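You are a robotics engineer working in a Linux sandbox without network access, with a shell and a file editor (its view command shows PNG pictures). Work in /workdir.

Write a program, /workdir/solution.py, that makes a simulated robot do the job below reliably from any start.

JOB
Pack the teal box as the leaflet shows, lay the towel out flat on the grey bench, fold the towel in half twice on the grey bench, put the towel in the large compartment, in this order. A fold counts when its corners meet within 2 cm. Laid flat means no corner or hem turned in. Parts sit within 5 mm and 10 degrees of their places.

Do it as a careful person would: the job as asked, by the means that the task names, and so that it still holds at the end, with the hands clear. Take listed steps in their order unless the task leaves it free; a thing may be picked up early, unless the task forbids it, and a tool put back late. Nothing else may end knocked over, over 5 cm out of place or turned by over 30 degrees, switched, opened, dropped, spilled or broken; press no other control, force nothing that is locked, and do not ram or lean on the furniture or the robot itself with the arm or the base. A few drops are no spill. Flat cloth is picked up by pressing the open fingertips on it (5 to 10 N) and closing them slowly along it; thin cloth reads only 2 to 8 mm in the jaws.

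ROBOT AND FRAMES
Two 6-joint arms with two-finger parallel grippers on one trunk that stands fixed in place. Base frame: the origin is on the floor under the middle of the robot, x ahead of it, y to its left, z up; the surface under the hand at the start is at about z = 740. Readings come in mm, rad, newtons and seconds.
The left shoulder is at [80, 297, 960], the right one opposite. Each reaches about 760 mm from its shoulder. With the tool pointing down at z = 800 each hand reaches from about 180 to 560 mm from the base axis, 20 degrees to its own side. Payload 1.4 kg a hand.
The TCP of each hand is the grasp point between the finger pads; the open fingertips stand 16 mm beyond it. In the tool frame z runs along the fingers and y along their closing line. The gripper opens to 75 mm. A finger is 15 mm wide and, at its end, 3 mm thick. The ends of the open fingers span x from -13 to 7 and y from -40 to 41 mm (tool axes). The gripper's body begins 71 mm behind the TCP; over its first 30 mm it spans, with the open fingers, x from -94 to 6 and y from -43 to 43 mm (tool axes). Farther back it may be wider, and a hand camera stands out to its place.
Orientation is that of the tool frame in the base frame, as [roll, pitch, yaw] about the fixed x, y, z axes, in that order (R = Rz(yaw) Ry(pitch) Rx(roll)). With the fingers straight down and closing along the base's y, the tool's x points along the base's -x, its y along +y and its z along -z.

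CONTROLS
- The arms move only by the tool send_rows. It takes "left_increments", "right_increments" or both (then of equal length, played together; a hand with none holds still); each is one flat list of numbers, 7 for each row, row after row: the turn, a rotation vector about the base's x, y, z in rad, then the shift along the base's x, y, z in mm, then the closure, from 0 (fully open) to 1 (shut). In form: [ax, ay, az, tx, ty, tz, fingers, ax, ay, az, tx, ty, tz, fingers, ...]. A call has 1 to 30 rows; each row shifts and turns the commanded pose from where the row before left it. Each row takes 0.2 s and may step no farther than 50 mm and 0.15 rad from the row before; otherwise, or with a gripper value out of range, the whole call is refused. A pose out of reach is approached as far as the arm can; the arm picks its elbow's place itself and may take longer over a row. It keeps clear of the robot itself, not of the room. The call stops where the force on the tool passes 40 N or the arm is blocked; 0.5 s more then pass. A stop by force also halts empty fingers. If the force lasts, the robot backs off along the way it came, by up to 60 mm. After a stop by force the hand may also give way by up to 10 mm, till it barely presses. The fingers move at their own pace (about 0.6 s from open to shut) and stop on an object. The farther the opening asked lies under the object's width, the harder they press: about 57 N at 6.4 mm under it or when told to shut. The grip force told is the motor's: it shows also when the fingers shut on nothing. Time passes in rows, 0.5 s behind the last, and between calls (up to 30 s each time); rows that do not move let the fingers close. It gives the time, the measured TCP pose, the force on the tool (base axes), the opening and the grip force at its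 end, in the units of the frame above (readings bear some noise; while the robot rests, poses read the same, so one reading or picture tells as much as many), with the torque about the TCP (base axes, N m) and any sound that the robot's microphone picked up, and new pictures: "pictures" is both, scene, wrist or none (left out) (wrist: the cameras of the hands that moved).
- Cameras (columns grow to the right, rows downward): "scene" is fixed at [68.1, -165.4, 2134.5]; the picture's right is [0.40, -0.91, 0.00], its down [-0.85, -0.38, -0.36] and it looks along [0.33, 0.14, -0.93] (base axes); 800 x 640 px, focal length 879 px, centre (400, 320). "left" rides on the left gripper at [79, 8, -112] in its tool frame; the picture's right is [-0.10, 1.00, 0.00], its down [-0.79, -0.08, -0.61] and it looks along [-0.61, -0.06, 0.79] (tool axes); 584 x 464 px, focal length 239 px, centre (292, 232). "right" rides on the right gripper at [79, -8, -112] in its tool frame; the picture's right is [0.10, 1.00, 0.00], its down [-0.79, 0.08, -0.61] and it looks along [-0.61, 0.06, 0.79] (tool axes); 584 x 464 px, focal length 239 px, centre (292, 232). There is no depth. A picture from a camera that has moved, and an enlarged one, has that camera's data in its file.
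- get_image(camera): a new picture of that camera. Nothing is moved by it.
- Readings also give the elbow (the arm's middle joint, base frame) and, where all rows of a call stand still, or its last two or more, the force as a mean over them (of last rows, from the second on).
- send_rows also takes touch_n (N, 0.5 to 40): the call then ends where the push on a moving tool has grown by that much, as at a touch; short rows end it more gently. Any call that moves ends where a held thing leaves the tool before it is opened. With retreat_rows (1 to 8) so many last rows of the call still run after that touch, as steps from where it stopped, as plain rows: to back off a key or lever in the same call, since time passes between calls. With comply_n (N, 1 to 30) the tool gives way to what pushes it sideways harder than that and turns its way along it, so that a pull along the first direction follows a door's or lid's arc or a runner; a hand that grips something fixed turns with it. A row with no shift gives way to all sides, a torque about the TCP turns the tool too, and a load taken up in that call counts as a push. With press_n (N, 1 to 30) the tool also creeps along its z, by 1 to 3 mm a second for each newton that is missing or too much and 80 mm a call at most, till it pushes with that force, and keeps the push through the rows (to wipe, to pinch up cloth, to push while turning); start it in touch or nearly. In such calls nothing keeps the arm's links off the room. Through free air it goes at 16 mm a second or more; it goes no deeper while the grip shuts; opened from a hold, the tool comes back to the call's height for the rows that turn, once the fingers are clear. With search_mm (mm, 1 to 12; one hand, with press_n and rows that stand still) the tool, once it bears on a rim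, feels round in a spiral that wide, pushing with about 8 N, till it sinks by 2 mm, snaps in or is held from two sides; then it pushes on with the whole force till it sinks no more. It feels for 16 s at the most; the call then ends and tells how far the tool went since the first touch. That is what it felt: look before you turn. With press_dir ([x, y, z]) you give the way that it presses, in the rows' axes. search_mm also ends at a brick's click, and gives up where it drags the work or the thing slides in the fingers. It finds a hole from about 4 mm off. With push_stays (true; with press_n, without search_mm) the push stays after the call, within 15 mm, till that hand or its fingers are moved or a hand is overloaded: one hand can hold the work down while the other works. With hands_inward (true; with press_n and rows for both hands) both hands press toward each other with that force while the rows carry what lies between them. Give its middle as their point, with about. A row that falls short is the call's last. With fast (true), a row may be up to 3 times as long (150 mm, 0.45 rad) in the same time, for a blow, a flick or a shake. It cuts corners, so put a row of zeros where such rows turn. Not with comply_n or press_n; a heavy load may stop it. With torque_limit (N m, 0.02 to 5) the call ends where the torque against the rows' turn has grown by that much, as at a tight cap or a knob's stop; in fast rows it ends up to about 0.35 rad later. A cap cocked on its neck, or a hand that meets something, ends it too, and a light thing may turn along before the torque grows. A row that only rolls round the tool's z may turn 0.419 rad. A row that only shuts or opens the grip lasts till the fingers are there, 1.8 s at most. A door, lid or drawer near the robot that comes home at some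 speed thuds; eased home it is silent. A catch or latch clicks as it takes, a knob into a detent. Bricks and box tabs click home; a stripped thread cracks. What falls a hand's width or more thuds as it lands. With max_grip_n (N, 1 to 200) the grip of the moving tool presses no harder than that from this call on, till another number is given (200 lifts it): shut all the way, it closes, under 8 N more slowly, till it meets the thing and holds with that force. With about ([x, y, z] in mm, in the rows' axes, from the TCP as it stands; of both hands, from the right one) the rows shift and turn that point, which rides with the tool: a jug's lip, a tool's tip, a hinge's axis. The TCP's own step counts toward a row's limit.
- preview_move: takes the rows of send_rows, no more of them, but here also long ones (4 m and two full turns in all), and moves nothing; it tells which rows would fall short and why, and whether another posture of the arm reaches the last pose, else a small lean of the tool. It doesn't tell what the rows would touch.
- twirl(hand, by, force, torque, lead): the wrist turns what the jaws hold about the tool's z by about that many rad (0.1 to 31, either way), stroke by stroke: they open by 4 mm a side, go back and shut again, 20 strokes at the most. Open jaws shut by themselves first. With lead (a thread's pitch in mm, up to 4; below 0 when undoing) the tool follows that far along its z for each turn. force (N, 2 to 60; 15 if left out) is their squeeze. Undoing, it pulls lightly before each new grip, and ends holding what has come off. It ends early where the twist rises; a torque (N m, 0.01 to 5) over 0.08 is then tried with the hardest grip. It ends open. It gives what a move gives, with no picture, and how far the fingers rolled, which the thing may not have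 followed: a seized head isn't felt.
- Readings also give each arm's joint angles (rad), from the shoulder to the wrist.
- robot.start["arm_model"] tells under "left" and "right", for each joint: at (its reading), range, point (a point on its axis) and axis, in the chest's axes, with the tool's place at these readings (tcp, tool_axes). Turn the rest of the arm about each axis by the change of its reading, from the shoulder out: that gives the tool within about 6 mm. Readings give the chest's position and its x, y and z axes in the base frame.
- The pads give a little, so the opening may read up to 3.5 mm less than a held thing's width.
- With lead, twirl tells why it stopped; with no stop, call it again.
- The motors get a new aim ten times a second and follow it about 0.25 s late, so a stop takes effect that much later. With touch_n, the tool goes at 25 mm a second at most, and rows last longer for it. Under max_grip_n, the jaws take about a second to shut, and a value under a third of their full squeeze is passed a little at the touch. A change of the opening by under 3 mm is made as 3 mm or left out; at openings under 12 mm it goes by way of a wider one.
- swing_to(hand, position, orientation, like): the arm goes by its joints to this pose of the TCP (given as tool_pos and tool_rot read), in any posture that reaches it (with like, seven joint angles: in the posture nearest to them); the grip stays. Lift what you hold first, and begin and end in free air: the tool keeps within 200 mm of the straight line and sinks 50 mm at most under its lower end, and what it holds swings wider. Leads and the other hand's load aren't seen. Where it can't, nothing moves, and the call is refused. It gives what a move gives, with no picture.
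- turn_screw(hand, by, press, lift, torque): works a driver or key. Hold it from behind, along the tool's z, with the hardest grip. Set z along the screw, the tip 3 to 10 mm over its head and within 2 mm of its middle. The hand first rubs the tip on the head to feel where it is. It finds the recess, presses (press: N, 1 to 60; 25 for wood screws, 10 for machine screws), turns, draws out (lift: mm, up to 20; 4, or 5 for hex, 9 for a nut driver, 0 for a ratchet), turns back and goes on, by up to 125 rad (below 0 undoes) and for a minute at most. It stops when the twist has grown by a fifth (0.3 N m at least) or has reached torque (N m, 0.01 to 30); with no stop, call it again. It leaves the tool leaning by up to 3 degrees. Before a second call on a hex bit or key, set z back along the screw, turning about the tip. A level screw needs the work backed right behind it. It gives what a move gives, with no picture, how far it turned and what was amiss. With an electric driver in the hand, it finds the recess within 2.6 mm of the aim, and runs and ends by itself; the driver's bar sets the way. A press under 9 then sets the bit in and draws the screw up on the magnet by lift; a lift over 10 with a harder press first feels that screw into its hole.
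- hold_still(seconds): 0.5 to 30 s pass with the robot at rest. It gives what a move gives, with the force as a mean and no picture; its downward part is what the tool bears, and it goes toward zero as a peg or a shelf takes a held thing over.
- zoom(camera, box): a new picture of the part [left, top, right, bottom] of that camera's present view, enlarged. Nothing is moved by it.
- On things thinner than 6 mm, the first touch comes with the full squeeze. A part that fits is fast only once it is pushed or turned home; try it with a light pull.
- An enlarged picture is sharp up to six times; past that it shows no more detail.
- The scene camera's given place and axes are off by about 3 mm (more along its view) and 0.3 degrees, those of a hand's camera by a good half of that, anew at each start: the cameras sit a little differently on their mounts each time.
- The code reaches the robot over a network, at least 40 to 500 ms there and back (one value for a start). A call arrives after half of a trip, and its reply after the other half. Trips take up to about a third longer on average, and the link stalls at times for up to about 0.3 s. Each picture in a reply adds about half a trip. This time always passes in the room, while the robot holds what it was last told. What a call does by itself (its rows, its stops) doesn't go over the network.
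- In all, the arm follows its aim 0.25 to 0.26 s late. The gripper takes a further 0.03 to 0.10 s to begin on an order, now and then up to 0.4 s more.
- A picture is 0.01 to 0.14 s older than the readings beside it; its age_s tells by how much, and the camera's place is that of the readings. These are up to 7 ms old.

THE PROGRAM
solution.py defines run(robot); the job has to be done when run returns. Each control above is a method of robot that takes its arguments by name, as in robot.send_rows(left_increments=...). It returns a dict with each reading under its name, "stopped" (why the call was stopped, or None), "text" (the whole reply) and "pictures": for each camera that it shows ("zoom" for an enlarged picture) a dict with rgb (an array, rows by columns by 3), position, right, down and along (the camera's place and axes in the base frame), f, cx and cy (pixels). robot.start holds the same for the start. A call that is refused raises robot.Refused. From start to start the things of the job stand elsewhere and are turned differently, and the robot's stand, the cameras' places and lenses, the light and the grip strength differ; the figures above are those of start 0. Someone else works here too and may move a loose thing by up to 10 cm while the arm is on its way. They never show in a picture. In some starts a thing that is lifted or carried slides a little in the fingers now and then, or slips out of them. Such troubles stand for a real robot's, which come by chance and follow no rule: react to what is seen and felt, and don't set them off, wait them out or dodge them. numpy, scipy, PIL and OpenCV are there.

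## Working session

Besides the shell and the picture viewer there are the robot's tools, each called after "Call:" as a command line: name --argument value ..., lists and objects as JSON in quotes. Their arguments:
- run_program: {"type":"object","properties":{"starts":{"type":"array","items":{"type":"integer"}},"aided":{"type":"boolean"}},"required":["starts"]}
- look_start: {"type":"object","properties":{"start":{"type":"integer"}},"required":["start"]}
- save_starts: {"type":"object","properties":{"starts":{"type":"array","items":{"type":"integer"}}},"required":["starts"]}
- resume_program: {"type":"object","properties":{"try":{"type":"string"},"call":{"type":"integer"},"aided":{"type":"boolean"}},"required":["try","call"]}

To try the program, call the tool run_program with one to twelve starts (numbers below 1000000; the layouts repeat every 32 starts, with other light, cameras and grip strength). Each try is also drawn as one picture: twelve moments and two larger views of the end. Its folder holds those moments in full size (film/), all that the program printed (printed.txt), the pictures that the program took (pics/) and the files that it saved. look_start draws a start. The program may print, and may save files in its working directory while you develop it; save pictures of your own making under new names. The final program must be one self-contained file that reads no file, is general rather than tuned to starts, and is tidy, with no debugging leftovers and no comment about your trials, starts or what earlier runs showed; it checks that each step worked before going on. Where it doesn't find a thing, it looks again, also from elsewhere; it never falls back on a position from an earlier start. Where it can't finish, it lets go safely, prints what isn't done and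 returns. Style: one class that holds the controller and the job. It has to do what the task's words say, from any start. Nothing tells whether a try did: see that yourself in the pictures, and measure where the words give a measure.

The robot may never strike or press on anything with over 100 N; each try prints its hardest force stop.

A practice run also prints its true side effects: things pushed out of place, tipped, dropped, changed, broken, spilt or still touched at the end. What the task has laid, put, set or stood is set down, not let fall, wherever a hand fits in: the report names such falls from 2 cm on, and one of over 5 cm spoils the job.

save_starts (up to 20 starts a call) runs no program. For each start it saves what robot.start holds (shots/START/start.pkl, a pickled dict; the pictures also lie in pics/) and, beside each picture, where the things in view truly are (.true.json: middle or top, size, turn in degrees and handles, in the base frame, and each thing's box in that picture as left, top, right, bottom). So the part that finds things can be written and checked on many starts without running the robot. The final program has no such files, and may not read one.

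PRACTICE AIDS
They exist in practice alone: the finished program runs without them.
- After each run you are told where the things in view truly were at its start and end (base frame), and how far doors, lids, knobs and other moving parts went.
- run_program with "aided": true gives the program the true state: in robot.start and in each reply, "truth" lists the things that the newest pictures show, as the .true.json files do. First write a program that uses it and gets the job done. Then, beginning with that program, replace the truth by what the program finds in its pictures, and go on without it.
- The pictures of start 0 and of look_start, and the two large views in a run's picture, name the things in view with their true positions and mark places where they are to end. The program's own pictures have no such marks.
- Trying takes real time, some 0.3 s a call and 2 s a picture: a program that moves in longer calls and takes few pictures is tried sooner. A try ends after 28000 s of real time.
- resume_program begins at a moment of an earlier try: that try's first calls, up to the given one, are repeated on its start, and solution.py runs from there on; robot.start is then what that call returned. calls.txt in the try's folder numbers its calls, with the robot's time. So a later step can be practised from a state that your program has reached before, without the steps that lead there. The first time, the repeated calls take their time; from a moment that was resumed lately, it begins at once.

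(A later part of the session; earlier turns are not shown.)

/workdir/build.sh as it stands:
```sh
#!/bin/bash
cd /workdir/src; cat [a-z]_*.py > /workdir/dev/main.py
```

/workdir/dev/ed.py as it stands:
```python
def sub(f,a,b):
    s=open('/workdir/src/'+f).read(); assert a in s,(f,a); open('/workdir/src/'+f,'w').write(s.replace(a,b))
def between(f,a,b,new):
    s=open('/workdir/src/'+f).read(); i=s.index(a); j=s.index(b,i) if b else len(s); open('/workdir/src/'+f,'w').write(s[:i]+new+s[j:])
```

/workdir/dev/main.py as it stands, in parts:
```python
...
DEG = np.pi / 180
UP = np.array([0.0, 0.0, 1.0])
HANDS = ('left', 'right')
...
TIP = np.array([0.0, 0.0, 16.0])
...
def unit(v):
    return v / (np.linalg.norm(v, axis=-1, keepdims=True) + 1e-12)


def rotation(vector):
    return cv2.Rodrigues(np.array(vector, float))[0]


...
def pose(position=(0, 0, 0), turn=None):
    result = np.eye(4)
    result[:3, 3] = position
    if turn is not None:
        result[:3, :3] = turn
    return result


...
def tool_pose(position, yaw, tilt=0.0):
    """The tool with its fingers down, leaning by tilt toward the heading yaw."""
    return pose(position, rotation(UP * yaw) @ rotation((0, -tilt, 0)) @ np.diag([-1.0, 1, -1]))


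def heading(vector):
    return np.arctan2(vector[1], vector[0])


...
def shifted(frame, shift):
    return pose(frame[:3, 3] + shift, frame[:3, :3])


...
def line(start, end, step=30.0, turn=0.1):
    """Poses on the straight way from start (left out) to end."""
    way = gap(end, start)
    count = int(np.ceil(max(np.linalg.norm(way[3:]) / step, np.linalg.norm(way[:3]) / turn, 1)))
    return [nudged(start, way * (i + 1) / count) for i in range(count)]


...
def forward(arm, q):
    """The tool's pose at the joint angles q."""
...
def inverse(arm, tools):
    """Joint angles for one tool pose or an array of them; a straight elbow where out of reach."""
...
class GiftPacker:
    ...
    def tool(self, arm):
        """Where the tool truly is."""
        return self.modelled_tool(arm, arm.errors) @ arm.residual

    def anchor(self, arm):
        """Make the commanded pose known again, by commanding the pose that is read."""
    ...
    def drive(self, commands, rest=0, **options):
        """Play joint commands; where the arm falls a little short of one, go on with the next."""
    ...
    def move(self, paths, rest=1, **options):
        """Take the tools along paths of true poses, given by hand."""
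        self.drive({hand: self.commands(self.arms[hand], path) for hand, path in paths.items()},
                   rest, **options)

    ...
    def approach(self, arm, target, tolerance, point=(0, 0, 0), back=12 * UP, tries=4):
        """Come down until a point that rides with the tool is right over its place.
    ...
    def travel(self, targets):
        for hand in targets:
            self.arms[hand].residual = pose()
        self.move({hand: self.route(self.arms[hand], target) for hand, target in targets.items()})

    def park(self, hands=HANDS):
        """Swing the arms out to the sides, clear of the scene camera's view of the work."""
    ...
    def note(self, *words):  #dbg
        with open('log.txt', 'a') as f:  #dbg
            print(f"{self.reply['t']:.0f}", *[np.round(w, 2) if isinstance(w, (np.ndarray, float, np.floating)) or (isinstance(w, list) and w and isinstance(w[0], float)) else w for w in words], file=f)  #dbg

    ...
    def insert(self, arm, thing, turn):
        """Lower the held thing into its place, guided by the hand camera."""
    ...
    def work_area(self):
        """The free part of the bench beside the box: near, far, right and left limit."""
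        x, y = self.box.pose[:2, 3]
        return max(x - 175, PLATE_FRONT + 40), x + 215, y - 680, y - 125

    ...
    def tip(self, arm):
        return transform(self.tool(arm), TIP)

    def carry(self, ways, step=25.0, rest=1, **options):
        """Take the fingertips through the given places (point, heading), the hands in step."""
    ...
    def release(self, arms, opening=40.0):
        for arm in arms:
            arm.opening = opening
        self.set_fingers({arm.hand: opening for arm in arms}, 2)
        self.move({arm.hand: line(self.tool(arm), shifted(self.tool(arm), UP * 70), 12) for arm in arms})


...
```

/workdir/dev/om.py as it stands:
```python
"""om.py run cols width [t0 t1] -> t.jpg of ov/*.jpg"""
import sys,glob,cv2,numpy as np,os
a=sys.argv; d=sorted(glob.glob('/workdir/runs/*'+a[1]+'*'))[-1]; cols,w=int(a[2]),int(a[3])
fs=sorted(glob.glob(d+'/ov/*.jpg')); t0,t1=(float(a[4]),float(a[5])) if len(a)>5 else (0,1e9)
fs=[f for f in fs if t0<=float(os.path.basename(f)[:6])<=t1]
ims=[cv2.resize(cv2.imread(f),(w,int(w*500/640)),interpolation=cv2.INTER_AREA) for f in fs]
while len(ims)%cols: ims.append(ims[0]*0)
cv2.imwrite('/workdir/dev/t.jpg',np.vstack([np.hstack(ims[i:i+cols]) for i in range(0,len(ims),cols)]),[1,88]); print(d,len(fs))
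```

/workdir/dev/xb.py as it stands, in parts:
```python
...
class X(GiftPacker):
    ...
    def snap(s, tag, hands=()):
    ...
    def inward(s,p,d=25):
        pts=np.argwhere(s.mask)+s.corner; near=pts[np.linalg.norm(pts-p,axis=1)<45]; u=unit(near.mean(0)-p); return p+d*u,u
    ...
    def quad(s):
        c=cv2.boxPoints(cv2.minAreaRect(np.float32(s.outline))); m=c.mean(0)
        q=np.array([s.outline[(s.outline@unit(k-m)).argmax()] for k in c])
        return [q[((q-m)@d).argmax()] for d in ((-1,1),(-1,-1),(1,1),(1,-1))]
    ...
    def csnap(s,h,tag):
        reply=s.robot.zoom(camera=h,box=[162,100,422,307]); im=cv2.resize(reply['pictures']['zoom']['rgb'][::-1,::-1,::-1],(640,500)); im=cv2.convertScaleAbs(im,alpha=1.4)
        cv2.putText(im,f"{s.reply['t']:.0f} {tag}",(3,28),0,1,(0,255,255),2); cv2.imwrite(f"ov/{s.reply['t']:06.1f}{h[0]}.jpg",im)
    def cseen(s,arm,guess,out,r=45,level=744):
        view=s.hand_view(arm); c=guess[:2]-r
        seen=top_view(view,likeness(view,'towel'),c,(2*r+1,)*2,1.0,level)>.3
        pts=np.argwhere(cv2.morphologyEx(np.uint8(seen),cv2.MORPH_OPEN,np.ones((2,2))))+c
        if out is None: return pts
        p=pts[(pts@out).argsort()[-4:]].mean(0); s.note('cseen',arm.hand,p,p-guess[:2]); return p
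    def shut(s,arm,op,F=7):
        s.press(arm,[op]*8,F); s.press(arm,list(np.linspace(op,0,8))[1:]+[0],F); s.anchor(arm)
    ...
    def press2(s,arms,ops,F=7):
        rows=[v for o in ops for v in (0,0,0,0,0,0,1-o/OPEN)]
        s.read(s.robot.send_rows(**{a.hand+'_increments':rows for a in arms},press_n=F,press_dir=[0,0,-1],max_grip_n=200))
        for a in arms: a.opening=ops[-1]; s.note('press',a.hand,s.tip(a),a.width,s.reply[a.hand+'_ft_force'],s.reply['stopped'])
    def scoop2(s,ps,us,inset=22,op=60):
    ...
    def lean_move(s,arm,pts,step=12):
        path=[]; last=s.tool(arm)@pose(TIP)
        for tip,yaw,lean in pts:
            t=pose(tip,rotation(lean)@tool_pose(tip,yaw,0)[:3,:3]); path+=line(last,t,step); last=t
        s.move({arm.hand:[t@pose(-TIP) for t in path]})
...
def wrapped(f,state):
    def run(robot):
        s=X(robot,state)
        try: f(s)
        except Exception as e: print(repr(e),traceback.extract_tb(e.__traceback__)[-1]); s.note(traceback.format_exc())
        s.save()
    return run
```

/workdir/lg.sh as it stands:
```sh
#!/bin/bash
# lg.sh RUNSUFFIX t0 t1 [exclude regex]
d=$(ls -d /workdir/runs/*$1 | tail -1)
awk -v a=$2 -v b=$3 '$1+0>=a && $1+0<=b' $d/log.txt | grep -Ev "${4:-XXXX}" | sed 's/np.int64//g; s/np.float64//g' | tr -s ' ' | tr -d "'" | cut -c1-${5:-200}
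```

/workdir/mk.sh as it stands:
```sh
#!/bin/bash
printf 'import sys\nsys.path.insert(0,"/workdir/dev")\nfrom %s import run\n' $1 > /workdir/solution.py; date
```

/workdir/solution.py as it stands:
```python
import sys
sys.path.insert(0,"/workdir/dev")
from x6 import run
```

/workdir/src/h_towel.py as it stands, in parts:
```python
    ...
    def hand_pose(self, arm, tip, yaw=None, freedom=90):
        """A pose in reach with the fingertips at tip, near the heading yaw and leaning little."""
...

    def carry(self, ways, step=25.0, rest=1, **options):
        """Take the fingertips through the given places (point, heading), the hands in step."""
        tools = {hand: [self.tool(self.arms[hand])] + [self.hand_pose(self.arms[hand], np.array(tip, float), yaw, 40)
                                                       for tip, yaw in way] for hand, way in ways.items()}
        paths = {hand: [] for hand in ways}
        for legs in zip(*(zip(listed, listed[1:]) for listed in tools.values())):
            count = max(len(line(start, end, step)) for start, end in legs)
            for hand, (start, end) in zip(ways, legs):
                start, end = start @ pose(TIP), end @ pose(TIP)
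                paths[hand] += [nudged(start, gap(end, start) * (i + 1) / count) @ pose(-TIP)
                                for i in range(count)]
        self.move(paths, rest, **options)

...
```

```bash
cd /workdir; cat >> dev/xb.py <<'E'
def rect(s):
    c=cv2.boxPoints(cv2.minAreaRect(np.float32(s.outline))).astype(float); m=c.mean(0)
    return [c[(unit(c-m)@d).argmax()] for d in ((-1,1),(-1,-1),(1,1),(1,-1))]
X.rect=rect
def runno(): return int(os.path.basename(os.getcwd())[:3])
E
cat > dev/x7.py <<'E'
from xb import *
S=(('left',1),('right',-1))
def f(s):
    L,R=s.arms['left'],s.arms['right']; n,fa,r,l=s.work_area(); my=(r+l)/2
    q=s.quad(); gs=s.scoop2(q[:2],[s.inward(p)[1] for p in q[:2]]); x0=n+40; d=262
    s.carry({h:[((*g,790),-k*.78),((x0+120,my+k*d/2,950),-k*.78),((x0+60,my+k*d/2,1060),-k*.78),((x0-30,my+k*d/2,1050),-k*.78)] for (h,k),g in zip(S,gs)})
    s.carry({h:[((x0-10,my+k*d/2,1020),-k*.78),((x0+120,my+k*d/2,920),-k*.78),((x0+215,my+k*d/2,825),-k*.78)] for h,k in S},15); s.snap('z1',['left'])
    s.carry({h:[((x0+150,my+k*d/2,828),-k*.78),((x0+90,my+k*d/2,805),-k*.78)] for h,k in S},15); s.snap('z2',['left'])
    cs=[s.cseen(s.arms[h],np.array([x0,my+k*150]),unit(np.array([-1.,k])),55) for h,k in S]
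    s.carry({h:[((*(c+(50,-k*17)),782),-k*.78),((*(c+(25,-k*16)),764),-k*.78),((*(c+(16,-k*16)),753),-k*.78)] for (h,k),c in zip(S,cs)},6); s.snap('z3',['left'])
    s.note('tips',s.tip(L),s.tip(R))
    s.release([L,R],50); s.park(); s.snap('half')
    q=s.rect(); s.note(q); p=(q[0]+q[2])/2; e=(q[1]+q[3])/2; u=unit(e-p); yaw=heading(u)+np.pi/2; op=44; ax=np.r_[-u[1],u[0],0]
    L.opening=op; tip=np.r_[p+u*(op/2-10),743]; target=pose(tip,rotation(ax*-7*DEG)@tool_pose(tip,yaw,0)[:3,:3])@pose(-TIP)
    s.travel({'left':shifted(target,UP*50)}); s.approach(L,shifted(target,UP*20),3,tries=2)
    s.shut(L,op); s.csnap('left',f'shut {L.width}')
    g=s.tip(L)[:2]; t=e-u*25
    s.lean_move(L,[((*(g*.93+t*.07),770),yaw,ax*0),((*(g*.7+t*.3),812),yaw,ax*0),((*(g+t)/2,825),yaw,ax*.2)]); s.snap('z1',['left'])
    s.lean_move(L,[((*(g*.2+t*.8),805),yaw,ax*.5),((*t,768),yaw,ax*.6)]); s.snap('z2',['left']); s.note('tip',s.tip(L))
    s.release([L],60); s.park(); s.snap('quarter')
run=wrapped(f,'025_start0/st_795.pkl')
E
./mk.sh x7
```

```text
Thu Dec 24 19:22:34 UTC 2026
```

Call:
resume_program --try "025_start0" --call 390 --aided true

```text
start 0: the program ran to its end; ended at 889 s after 42 calls; force stops 0; side effects: none; picture: runs/027_start0/film.png
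truly, at the start (base frame, mm): foam inlay middle [635.0, 134.0, 750.0], turned 85.0 degrees; orange lotion bottle middle [376.0, 214.0, 772.0], turned 136.0 degrees; blue lotion bottle middle [534.0, 235.0, 772.0], turned -24.0 degrees; green lotion bottle middle [272.0, 22.0, 772.0], turned -104.0 degrees; red lotion bottle middle [483.0, 174.0, 772.0], turned 137.0 degrees; purple wrapped soap middle [333.0, 145.0, 762.0], turned 62.0 degrees; pink wrapped soap middle [491.0, 114.0, 762.0], turned 138.0 degrees; cream wrapped soap middle [290.0, 210.0, 762.0], turned 22.0 degrees; towel middle [428.0, -43.0, 762.0], its own corners [[413.0, 33.0, 766.0], [473.0, -33.0, 743.0], [455.0, 34.0, 743.0], [333.0, -156.0, 744.0]], 27% lying open; grey bench top [595.0, -230.0, 740.0], turned -90.0 degrees; large compartment top [392.0, 380.0, 744.0], turned -90.0 degrees; teal box middle [440.0, 380.0, 758.0], turned -90.0 degrees; pink sample box middle [445.0, 605.0, 748.0], turned 0.0 degrees; white mailer right inner wall middle [310.0, 621.0, 741.0], turned to 0.0 degrees (shut 90.0, open 0.0)
truly, at the end (base frame, mm): foam inlay middle [538.0, 378.0, 754.0], turned -90.0 degrees; orange lotion bottle middle [559.0, 448.0, 776.0], turned 106.0 degrees; blue lotion bottle middle [560.0, 403.0, 776.0], turned -8.0 degrees; green lotion bottle middle [558.0, 354.0, 776.0], turned 15.0 degrees; red lotion bottle middle [558.0, 308.0, 776.0], turned -177.0 degrees; purple wrapped soap middle [516.0, 441.0, 766.0], turned 90.0 degrees; pink wrapped soap middle [517.0, 378.0, 766.0], turned 90.0 degrees; cream wrapped soap middle [516.0, 315.0, 766.0], turned 90.0 degrees; towel middle [407.0, -74.0, 752.0], its own corners [[314.0, -65.0, 749.0], [364.0, -196.0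, 747.0], [356.0, -168.0, 750.0], [315.0, -82.0, 744.0]], 35% lying open; grey bench top [595.0, -230.0, 740.0], turned -90.0 degrees; large compartment top [390.0, 379.0, 744.0], turned -90.0 degrees; white mailer right inner wall middle [310.0, 621.0, 741.0], turned to 0.0 degrees (shut 90.0, open 0.0); white mailer right wall top middle [310.0, 655.0, 741.0], turned to 0.0 degrees (shut 90.0, open 0.0); white mailer right outer wall middle [310.0, 690.0, 741.0], turned to -0.0 degrees (shut 90.0, open 0.0); white mailer right back ear middle [396.0, 700.0, 741.0], turned to 0.0 degrees (shut 90.0, open 0.0); pink sample box middle [445.0, 605.0, 748.0], turned 0.0 degrees
truly, parts that move: white mailer right inner wall turns from 90 (shut) to 0 (open) degrees: 0 at the start, 0 to 0 on the way, 0 at the end; white mailer right front ear turns from 90 (shut) to 0 (open) degrees: -0 at the start, -0 to -0 on the way, -0 at the end; white mailer right wall top turns from 90 (shut) to 0 (open) degrees: 0 at the start, 0 to 0 on the way, 0 at the end; white mailer right outer wall turns from 90 (shut) to 0 (open) degrees: -0 at the start, -0 to -0 on the way, -0 at the end; white mailer front wall turns from 90 (shut) to 0 (open) degrees: 0 at the start, 0 to 0 on the way, 0 at the end; white mailer right back ear turns from 90 (shut) to 0 (open) degrees: 0 at the start, 0 to 0 on the way, 0 at the end
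```

```bash
cd /workdir; ./lg.sh 027_start0 0 9999 approach; python dev/om.py 027 4 450
```

```text
802 cseen left [274.8 117.4] [-1.5 -2. ]
804 cseen right [ 266.8 -169.6] [-1.5 1. ]
809 press left [290.3 101.5 742.4] 59.5 [-0.1 -0.8 7.2] None
809 press right [ 283.7 -155.9 742.4] 60.2 [-1.5 0.8 7.9] None
814 press left [294.3 101.4 742.6] 4.2 [ 1.4 -1.4 9.5] None
814 press right [ 289.2 -160.1 742.2] 4.5 [-0.3 -0.1 11.9] None
826 TOWEL z1 [[326.0, 106.0, 743.0], [366.0, -190.0, 747.0], [504.0, -161.0, 827.0], [502.0, 116.0, 830.0]] 0.7 852.0 66698
830 TOWEL z2 [[325.0, 106.0, 743.0], [365.0, -190.0, 747.0], [380.0, -162.0, 803.0], [381.0, 115.0, 809.0]] 0.51 818.0 29357
830 cseen left [322.3 100.1] [ 22. -19.8]
830 cseen right [ 355.3 -176.6] [55. 3.5]
835 TOWEL z3 [[319.0, 103.0, 743.0], [364.0, -189.0, 747.0], [363.0, -168.0, 754.0], [332.0, 105.0, 757.0]] 0.49 773.0 20133
835 tips [338.3 88.2 748.1] [ 371.2 -164.2 749.3]
845 TOWEL half [[331.0, 118.0, 743.0], [356.0, -179.0, 747.0], [351.0, -150.0, 750.0], [334.0, 107.0, 749.0]] 0.5 776.0 43854
845 [array([323. , 111.5]), array([ 348. , -188.6]), array([472.2, 124. ]), array([ 497.2, -176.1])]
855 press left [398.7 106.2 743. ] 43.8 [-0.8 0.3 4. ] None
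868 press left [400.2 97.5 744.8] 6.3 [ 0.2 -0.3 7.9] None
873 TOWEL z1 [[368.0, -65.0, 794.0], [356.0, -174.0, 747.0], [351.0, -145.0, 751.0], [359.0, -74.0, 789.0]] 0.33 831.0 23812
877 TOWEL z2 [[320.0, -70.0, 757.0], [354.0, -176.0, 747.0], [347.0, -147.0, 749.0], [315.0, -74.0, 752.0]] 0.33 794.0 4681
877 tip [383.4 -77.2 755.1]
888 TOWEL quarter [[314.0, -65.0, 749.0], [364.0, -196.0, 747.0], [356.0, -168.0, 750.0], [315.0, -82.0, 744.0]] 0.35 785.0 30296
/workdir/runs/027_start0 13
```

View /workdir/dev/t.jpg

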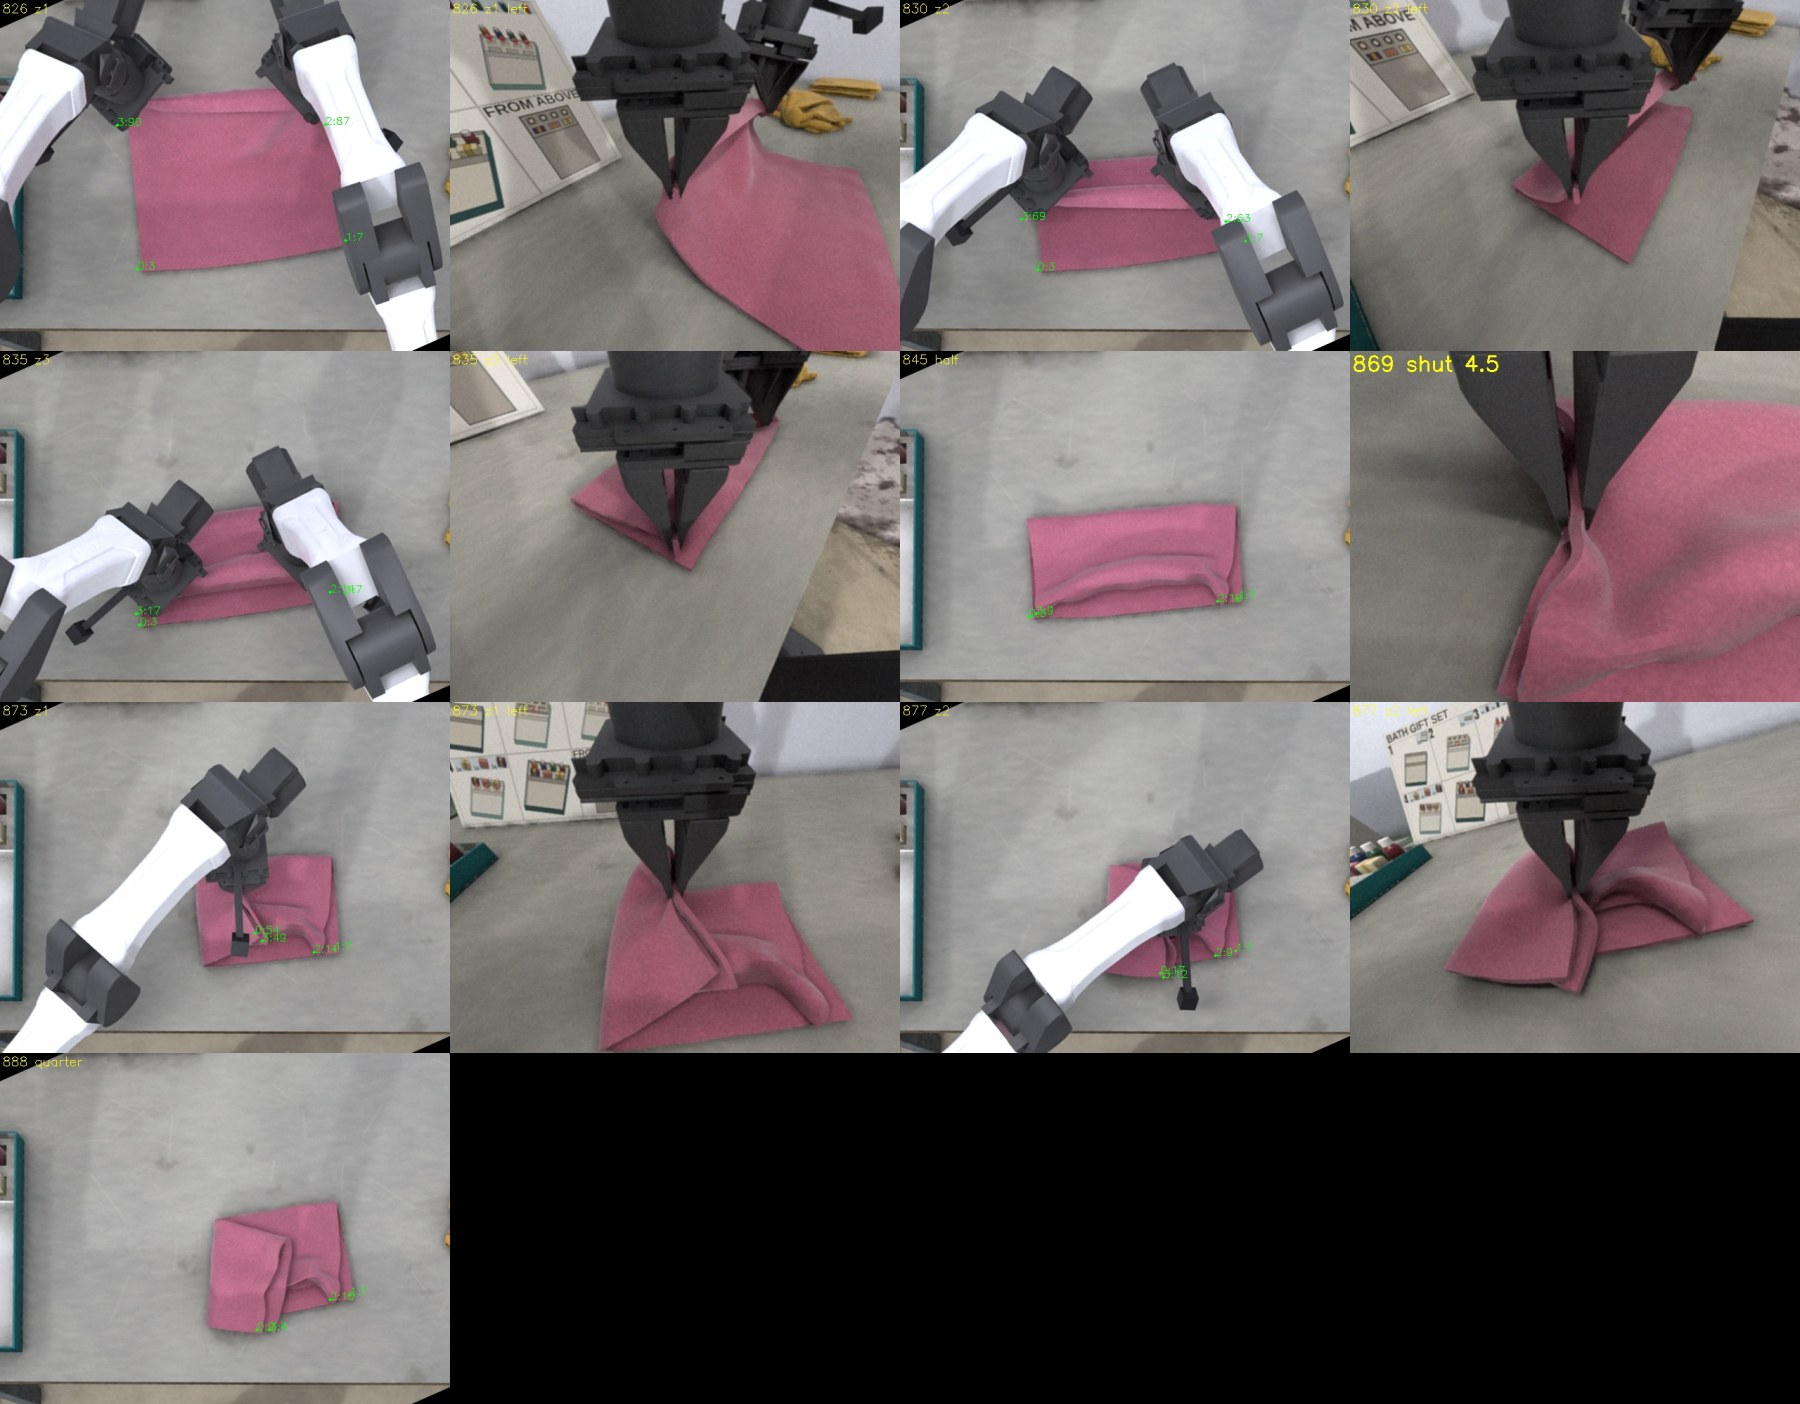

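```bash
cd /workdir; cat > dev/x8.py <<'E'
from xb import *
S=(('left',1),('right',-1))
def f(s):
    L,R=s.arms['left'],s.arms['right']; n,fa,r,l=s.work_area(); my=(r+l)/2
    q=s.quad(); gs=s.scoop2(q[:2],[s.inward(p)[1] for p in q[:2]],inset=26,op=64); x0=n+40; d=255
    s.carry({h:[((*g,790),-k*.78),((x0+60,my+k*d/2,860),-k*.78)] for (h,k),g in zip(S,gs)})
    for i in range(9):
        s.snap(f'{i}',['left'] if i%2==0 else [])
        c=np.array(s.T['own_corners']); s.note('span',np.linalg.norm(s.tip(L)-s.tip(R)),np.linalg.norm(c[2]-c[3]),c[3]-s.tip(L),c[2]-s.tip(R),L.width,R.width,s.reply['left_ft_force'],s.reply['right_ft_force'],(L.command-L.q)/DEG)
        s.drive({h:[inverse(s.arms[h],shifted(forward(s.arms[h],s.arms[h].command),(0,k*4,0)))] for h,k in S},3)
run=wrapped(f,'025_start0/st_795.pkl')
E
./mk.sh x8
```

```text
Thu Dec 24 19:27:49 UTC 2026
```

Call:
resume_program --try "025_start0" --call 390 --aided true

```text
start 0: the program ran to its end; ended at 840 s after 34 calls; force stops 0; side effects: face towel is still touched; picture: runs/028_start0/film.png
truly, at the start (base frame, mm): foam inlay middle [635.0, 134.0, 750.0], turned 85.0 degrees; orange lotion bottle middle [376.0, 214.0, 772.0], turned 136.0 degrees; blue lotion bottle middle [534.0, 235.0, 772.0], turned -24.0 degrees; green lotion bottle middle [272.0, 22.0, 772.0], turned -104.0 degrees; red lotion bottle middle [483.0, 174.0, 772.0], turned 137.0 degrees; purple wrapped soap middle [333.0, 145.0, 762.0], turned 62.0 degrees; pink wrapped soap middle [491.0, 114.0, 762.0], turned 138.0 degrees; cream wrapped soap middle [290.0, 210.0, 762.0], turned 22.0 degrees; towel middle [428.0, -43.0, 762.0], its own corners [[413.0, 33.0, 766.0], [473.0, -33.0, 743.0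], [455.0, 34.0, 743.0], [333.0, -156.0, 744.0]], 27% lying open; grey bench top [595.0, -230.0, 740.0], turned -90.0 degrees; large compartment top [392.0, 380.0, 744.0], turned -90.0 degrees; teal box middle [440.0, 380.0, 758.0], turned -90.0 degrees; pink sample box middle [445.0, 605.0, 748.0], turned 0.0 degrees; white mailer right inner wall middle [310.0, 621.0, 741.0], turned to 0.0 degrees (shut 90.0, open 0.0)
truly, at the end (base frame, mm): foam inlay middle [538.0, 378.0, 754.0], turned -90.0 degrees; orange lotion bottle middle [559.0, 448.0, 776.0], turned 106.0 degrees; blue lotion bottle middle [560.0, 403.0, 776.0], turned -8.0 degrees; green lotion bottle middle [558.0, 354.0, 776.0], turned 15.0 degrees; red lotion bottle middle [558.0, 308.0, 776.0], turned -177.0 degrees; purple wrapped soap middle [516.0, 441.0, 766.0], turned 90.0 degrees; pink wrapped soap middle [517.0, 378.0, 766.0], turned 90.0 degrees; cream wrapped soap middle [516.0, 315.0, 766.0], turned 90.0 degrees; towel middle [444.0, -29.0, 784.0], its own corners [[554.0, 124.0, 743.0], [551.0, -174.0, 746.0], [362.0, -179.0, 866.0], [369.0, 107.0, 854.0]], 60% lying open; grey bench top [595.0, -230.0, 740.0], turned -90.0 degrees; large compartment top [390.0, 379.0, 744.0], turned -90.0 degrees; teal box middle [438.0, 379.0, 758.0], turned -90.0 degrees; yellow t-shirt middle [497.0, -440.0, 762.0], its own corners (two of the hem, then the upper outer ends) [[447.0, -463.0, 743.0], [501.0, -434.0, 742.0], [530.0, -502.0, 741.0], [453.0, -325.0, 741.0]], the middle of its top edge [543.0, -405.0, 742.0], 22% lying open; gift box leaflet middle [807.0, 234.0, 873.0], turned -88.0 degrees
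truly, parts that move: white mailer right inner wall turns from 90 (shut) to 0 (open) degrees: 0 at the start, 0 to 0 on the way, 0 at the end; white mailer right front ear turns from 90 (shut) to 0 (open) degrees: -0 at the start, -0 to -0 on the way, -0 at the end; white mailer right wall top turns from 90 (shut) to 0 (open) degrees: 0 at the start, 0 to 0 on the way, 0 at the end; white mailer right outer wall turns from 90 (shut) to 0 (open) degrees: -0 at the start, -0 to -0 on the way, -0 at the end; white mailer front wall turns from 90 (shut) to 0 (open) degrees: 0 at the start, 0 to 0 on the way, 0 at the end
```

```bash
cd /workdir; ./lg.sh 028_start0 0 9999 'approach|TOWEL' 250; python dev/om.py 028 5 360
```

```text
802 cseen left [274.3 117.9] [-2. -1.5]
804 cseen right [ 266.8 -169.6] [-1.5 1. ]
809 press left [291.7 99.1 742.2] 63.3 [0.1 1. 7.8] None
809 press right [ 287. -153.2 742.4] 64.4 [-0.7 0.3 9.1] None
818 press left [295.2 99.7 742.7] 3.5 [ 1.1 -0.6 7.5] None
818 press right [ 289.1 -154.6 743. ] 4.5 [-0.7 1.6 8.7] None
822 span 250.88 275.36 [1.9 7.5 4.7] [ -8.1 -16.6 15.9] 3.5 4.2 [-3. 0.8 -0.5] [-2.1 -0.5 -0.2] [-0.4 1.5 -1.3 1.2 -0.5 -0.6]
824 span 251.87 276.33 [2.6 7.1 4.9] [ -6.9 -17. 15.2] 3.5 4.2 [-1.9 -0.3 -0.3] [-1.7 0.9 -0.4] [-0.6 1. -0.5 0.8 -0.1 -0.7]
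826 span 252.7 278.33 [2. 7.8 4.8] [ -7.6 -17.5 15.3] 3.5 4.2 [ 0.2 -1.2 0.4] [-1. 1.9 0. ] [-0.9 0.4 0.4 0.5 0.2 -0.8]
828 span 253.32 278.4 [2.6 7.5 4.3] [ -6.8 -17.2 15.6] 3.5 4.2 [-0.2 -1.7 -0.4] [0.4 3.3 0.6] [-1. -0. 1.1 0.8 0.6 -0.9]
830 span 254.24 279.33 [2.4 7.2 4.5] [ -6.8 -17.5 14.9] 3.5 4.2 [ 1.1 -3.5 0.6] [1.2 4.4 0.3] [-1.1 -0.4 1.2 1.1 0.9 -0.9]
832 span 256.09 280.32 [2.8 6.8 5.2] [ -7.4 -17.1 14.4] 3.5 4.2 [ 1.1 -4.5 0.8] [0.9 4.6 0. ] [-1.3 -0.8 1.3 1.7 1.4 -1. ]
834 span 257.47 282.34 [2.9 6.8 4.7] [ -6.2 -17.8 14.5] 3.5 4.2 [ 2. -5.1 0. ] [1.6 4.7 0.9] [-1.5 -1.2 1.3 2.1 1.9 -1.1]
836 span 259.29 283.37 [2.9 6.8 4. ] [ -6.8 -16.9 13.9] 3.5 4.2 [ 2. -6.2 -0.2] [1.6 5. 0. ] [-1.5 -1.6 1.4 2.5 2.6 -1. ]
838 span 260.1 285.26 [2.2 7.2 4.9] [ -6.4 -17.8 13.7] 3.5 4.5 [ 1.8 -6.2 -0.9] [1.7 7.3 0. ] [-1.6 -1.6 1.5 3.1 3. -1.2]
/workdir/runs/028_start0 14
```

View /workdir/dev/t.jpg

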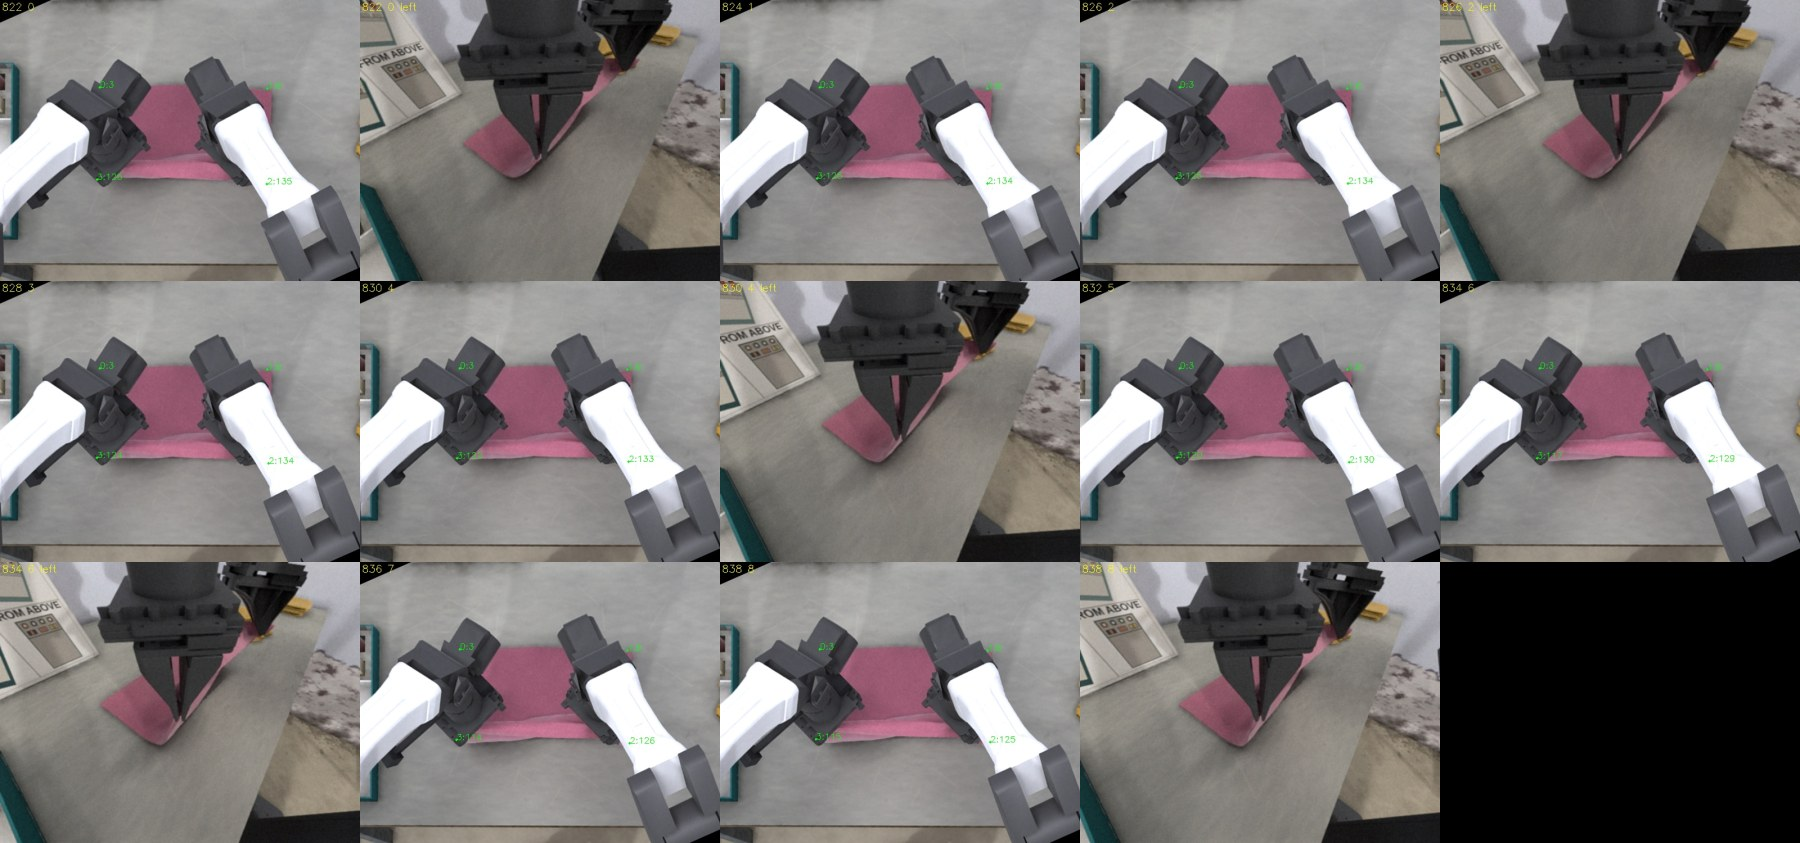

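```bash
cd /workdir; cat >> dev/xb.py <<'E'
def side2(s,ps,fwd,ins=(7,17),op=52):
    """corner grips closing along the hem; fwd = direction into the cloth"""
    A=[s.arms[h] for h in HANDS]; T=[]; lat=np.array([-fwd[1],fwd[0]]); G=[]
    for a,p,k in zip(A,ps,(1,-1)): a.opening=op; T.append(s.hand_pose(a,np.r_[p+fwd*ins[0]-k*lat*ins[1],743],heading(fwd),0))
    s.travel({a.hand:shifted(t,UP*50) for a,t in zip(A,T)})
    for a,p,k,t in zip(A,ps,(1,-1),T):
        p2=s.csharp(a,p,-fwd,k*lat); s.approach(a,shifted(t,np.r_[p2-p,12]),3.0,tries=2); G.append(p2)
    s.press2(A,[op]*8); s.press2(A,list(np.linspace(op,0,8))[1:]+[0])
    for a in A: s.anchor(a)
    return G
def csharp(s,arm,guess,a,b,r=50,level=744):
    pts=s.cseen(arm,guess,None,r,level); o=unit(a+b); p=pts[(pts@o).argsort()[-4:]].mean(0)
    near=pts[np.linalg.norm(pts-p,axis=1)<16]; p=a*(near@a).max()+b*(near@b).max(); s.note('csharp',arm.hand,p,p-guess[:2]); return p
X.side2,X.csharp=side2,csharp
E
cat > dev/x9.py <<'E'
from xb import *
S=(('left',1),('right',-1))
def f(s):
    L,R=s.arms['left'],s.arms['right']; n,fa,r,l=s.work_area(); my=(r+l)/2-20; ex,ey=np.eye(2)
    q=s.quad(); s.side2(q[:2],ex); x0=n+30; s.csnap('left','shut'); d0=np.linalg.norm(s.tip(L)-s.tip(R)); d=d0+20
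    gs=[s.tip(a)[:2] for a in (L,R)]
    s.carry({h:[((*g,790),0),((x0+120,my+k*d/2,950),0),((x0+60,my+k*d/2,1060),0),((x0-30,my+k*d/2,1050),0)] for (h,k),g in zip(S,gs)},free=0); s.snap('hang',['left'])
    s.carry({h:[((x0-10,my+k*d/2,1025),0),((x0+120,my+k*d/2,925),0),((x0+215,my+k*d/2,830),0)] for h,k in S},15,free=0); s.snap('z1',['left'])
    s.carry({h:[((x0+150,my+k*d/2,835),0),((x0+90,my+k*d/2,812),0)] for h,k in S},15,free=0); s.snap('z2',['left'])
    cs=[s.csharp(s.arms[h],np.array([x0+20,my+k*150]),-ex,k*ey,55) for h,k in S]; m=np.mean(cs,0); lat=unit(cs[0]-cs[1]); fw=np.array([lat[1],-lat[0]]); d=d0+6
    s.carry({h:[((*(m+k*lat*d/2+fw*a),z),heading(fw)) for a,z in ((45,792),(12,778),(7,762))] for h,k in S},6,free=0); s.snap('z3',['left'])
    s.note('tips',s.tip(L),s.tip(R),d0)
    s.release([L,R],30); s.park(); s.snap('half')
    q=s.rect(); s.note(q); p=(q[0]+q[2])/2; e=(q[1]+q[3])/2; u=unit(e-p); yaw=heading(u)+np.pi/2; op=48; ax=np.r_[-u[1],u[0],0]
    def P(tip,lean,tilt): return pose(tip,rotation(ax*lean*DEG)@tool_pose(tip,yaw,tilt*DEG)[:3,:3])@pose(-TIP)
    R.opening=op; target=P(np.r_[p+u*(op/2-10),743],0,25)
    s.travel({'right':shifted(target,UP*50)}); s.approach(R,shifted(target,UP*20),3,tries=2)
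    s.shut(R,op); s.csnap('right',f'shut {R.width}')
    g=s.tip(R)[:2]; t=e-u*22
    def go(ways):
        path=[]; last=s.tool(R)
        for a,z,lean,tilt in ways: nx=P(np.r_[g+(t-g)*a,z],lean,tilt); path+=line(last,nx,12); last=nx
        s.move({'right':path})
    go([(.07,772,0,25),(.3,815,10,20),(.5,830,20,15)]); s.snap('z1',['right'])
    go([(.8,812,30,10),(1,775,35,5)]); s.snap('z2',['right']); s.note('tip',s.tip(R),t)
    s.release([R],40); s.park(); s.snap('quarter')
run=wrapped(f,'025_start0/st_795.pkl')
E
python - <<'E'
import sys; sys.path.insert(0,'dev')
from ed import *
sub('src/h_towel.py',"def carry(self, ways, step=25.0, rest=1, **options):","def carry(self, ways, step=25.0, rest=1, free=40, **options):")
sub('src/h_towel.py',"np.array(tip, float), yaw, 40)","np.array(tip, float), yaw, free)")
E
./build.sh; ./mk.sh x9
```

```text
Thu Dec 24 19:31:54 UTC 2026Traceback (most recent call last):
  File "<stdin>", line 3, in <module>
  File "/workdir/dev/ed.py", line 2, in sub
    s=open('/workdir/src/'+f).read(); assert a in s,(f,a); open('/workdir/src/'+f,'w').write(s.replace(a,b))
      ~~~~^^^^^^^^^^^^^^^^^^^
FileNotFoundError: [Errno 2] No such file or directory: '/workdir/src/src/h_towel.py'
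```

Call:
resume_program --try "025_start0" --call 390 --aided true

```text
start 0: the program ran to its end; ended at 892 s after 45 calls; force stops 0; side effects: none; picture: runs/029_start0/film.png
truly, at the start (base frame, mm): foam inlay middle [635.0, 134.0, 750.0], turned 85.0 degrees; orange lotion bottle middle [376.0, 214.0, 772.0], turned 136.0 degrees; blue lotion bottle middle [534.0, 235.0, 772.0], turned -24.0 degrees; green lotion bottle middle [272.0, 22.0, 772.0], turned -104.0 degrees; red lotion bottle middle [483.0, 174.0, 772.0], turned 137.0 degrees; purple wrapped soap middle [333.0, 145.0, 762.0], turned 62.0 degrees; pink wrapped soap middle [491.0, 114.0, 762.0], turned 138.0 degrees; cream wrapped soap middle [290.0, 210.0, 762.0], turned 22.0 degrees; towel middle [428.0, -43.0, 762.0], its own corners [[413.0, 33.0, 766.0], [473.0, -33.0, 743.0], [455.0, 34.0, 743.0], [333.0, -156.0, 744.0]], 27% lying open; grey bench top [595.0, -230.0, 740.0], turned -90.0 degrees; large compartment top [392.0, 380.0, 744.0], turned -90.0 degrees; teal box middle [440.0, 380.0, 758.0], turned -90.0 degrees; pink sample box middle [445.0, 605.0, 748.0], turned 0.0 degrees; white mailer right inner wall middle [310.0, 621.0, 741.0], turned to 0.0 degrees (shut 90.0, open 0.0)
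truly, at the end (base frame, mm): foam inlay middle [538.0, 378.0, 754.0], turned -90.0 degrees; orange lotion bottle middle [559.0, 448.0, 776.0], turned 106.0 degrees; blue lotion bottle middle [560.0, 403.0, 776.0], turned -8.0 degrees; green lotion bottle middle [558.0, 354.0, 776.0], turned 15.0 degrees; red lotion bottle middle [558.0, 308.0, 776.0], turned -177.0 degrees; purple wrapped soap middle [516.0, 441.0, 766.0], turned 90.0 degrees; pink wrapped soap middle [517.0, 378.0, 766.0], turned 90.0 degrees; cream wrapped soap middle [516.0, 315.0, 766.0], turned 90.0 degrees; towel middle [405.0, -120.0, 754.0], its own corners [[387.0, -178.0, 781.0], [333.0, -182.0, 743.0], [338.0, -181.0, 749.0], [334.0, -202.0, 750.0]], 25% lying open; grey bench top [595.0, -230.0, 740.0], turned -90.0 degrees; large compartment top [390.0, 379.0, 744.0], turned -90.0 degrees; white mailer right inner wall middle [310.0, 621.0, 741.0], turned to 0.0 degrees (shut 90.0, open 0.0); white mailer right wall top middle [310.0, 655.0, 741.0], turned to 0.0 degrees (shut 90.0, open 0.0); white mailer right outer wall middle [310.0, 690.0, 741.0], turned to -0.0 degrees (shut 90.0, open 0.0); white mailer right back ear middle [396.0, 700.0, 741.0], turned to 0.0 degrees (shut 90.0, open 0.0); pink sample box middle [445.0, 605.0, 748.0], turned 0.0 degrees
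truly, parts that move: white mailer right inner wall turns from 90 (shut) to 0 (open) degrees: 0 at the start, 0 to 0 on the way, 0 at the end; white mailer right front ear turns from 90 (shut) to 0 (open) degrees: -0 at the start, -0 to -0 on the way, -0 at the end; white mailer right wall top turns from 90 (shut) to 0 (open) degrees: 0 at the start, 0 to 0 on the way, 0 at the end; white mailer right outer wall turns from 90 (shut) to 0 (open) degrees: -0 at the start, -0 to -0 on the way, -0 at the end; white mailer front wall turns from 90 (shut) to 0 (open) degrees: 0 at the start, 0 to 0 on the way, 0 at the end; white mailer right back ear turns from 90 (shut) to 0 (open) degrees: 0 at the start, 0 to 0 on the way, 0 at the end
```

```bash
cd /workdir; ./lg.sh 029_start0 0 9999 'approach' 250; python dev/om.py 029 4 450
```

```text
802 csharp left [273.3 119.4] [-3. 0.]
804 csharp right [ 266.3 -172.6] [-2. -2.]
808 press left [280.3 104.2 743.2] 51.4 [-0.6 1.9 9. ] None
808 press right [ 273. -156.2 742.1] 52.1 [-0.1 -0.9 8.8] None
822 press left [282.4 92.4 743. ] 6.6 [-0.6 -2.3 8.6] None
822 press right [ 274.7 -144.4 742.7] 6.3 [-0.6 2.4 7.8] None
830 TOWEL hang [[339.0, 95.0, 807.0], [298.0, -196.0, 815.0], [253.0, -164.0, 1051.0], [256.0, 74.0, 1051.0]] 0.17 1073.0 10221
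836 TOWEL z1 [[378.0, 96.0, 743.0], [338.0, -198.0, 745.0], [500.0, -158.0, 833.0], [498.0, 72.0, 834.0]] 0.64 850.0 57447
840 TOWEL z2 [[378.0, 96.0, 743.0], [338.0, -198.0, 745.0], [375.0, -159.0, 811.0], [375.0, 72.0, 810.0]] 0.45 825.0 28655
840 csharp left [354.3 92.9] [44. -7.]
840 csharp right [ 331.3 -205.1] [21. -5.]
844 TOWEL z3 [[378.0, 96.0, 743.0], [337.0, -198.0, 745.0], [343.0, -164.0, 766.0], [360.0, 65.0, 764.0]] 0.45 780.0 24420
844 tips [361.9 56.6 761.9] [ 343.8 -171.5 763.5] 230.35
854 TOWEL half [[379.0, 96.0, 743.0], [337.0, -197.0, 746.0], [343.0, -191.0, 765.0], [353.0, 82.0, 775.0]] 0.46 777.0 39925
854 [array([325.6, 92.8]), array([ 332. , -205.8]), array([476.2, 96. ]), array([ 482.6, -202.6])]
865 press right [401.3 83.1 748.6] 47.9 [-1.5 1.3 4.8] None
873 press right [408.1 81.2 747.7] 7.0 [-2.4 -1.5 8.4] None
878 TOWEL z1 [[382.0, -14.0, 848.0], [334.0, -181.0, 747.0], [339.0, -174.0, 762.0], [359.0, -29.0, 861.0]] 0.32 861.0 8404
882 TOWEL z2 [[404.0, -156.0, 816.0], [333.0, -182.0, 746.0], [339.0, -177.0, 754.0], [371.0, -179.0, 821.0]] 0.23 821.0 19965
882 tip [ 404. -183.6 772. ] [ 406.8 -182.2]
891 TOWEL quarter [[387.0, -178.0, 781.0], [333.0, -182.0, 743.0], [338.0, -181.0, 749.0], [334.0, -202.0, 750.0]] 0.25 785.0 22940
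/workdir/runs/029_start0 16
```

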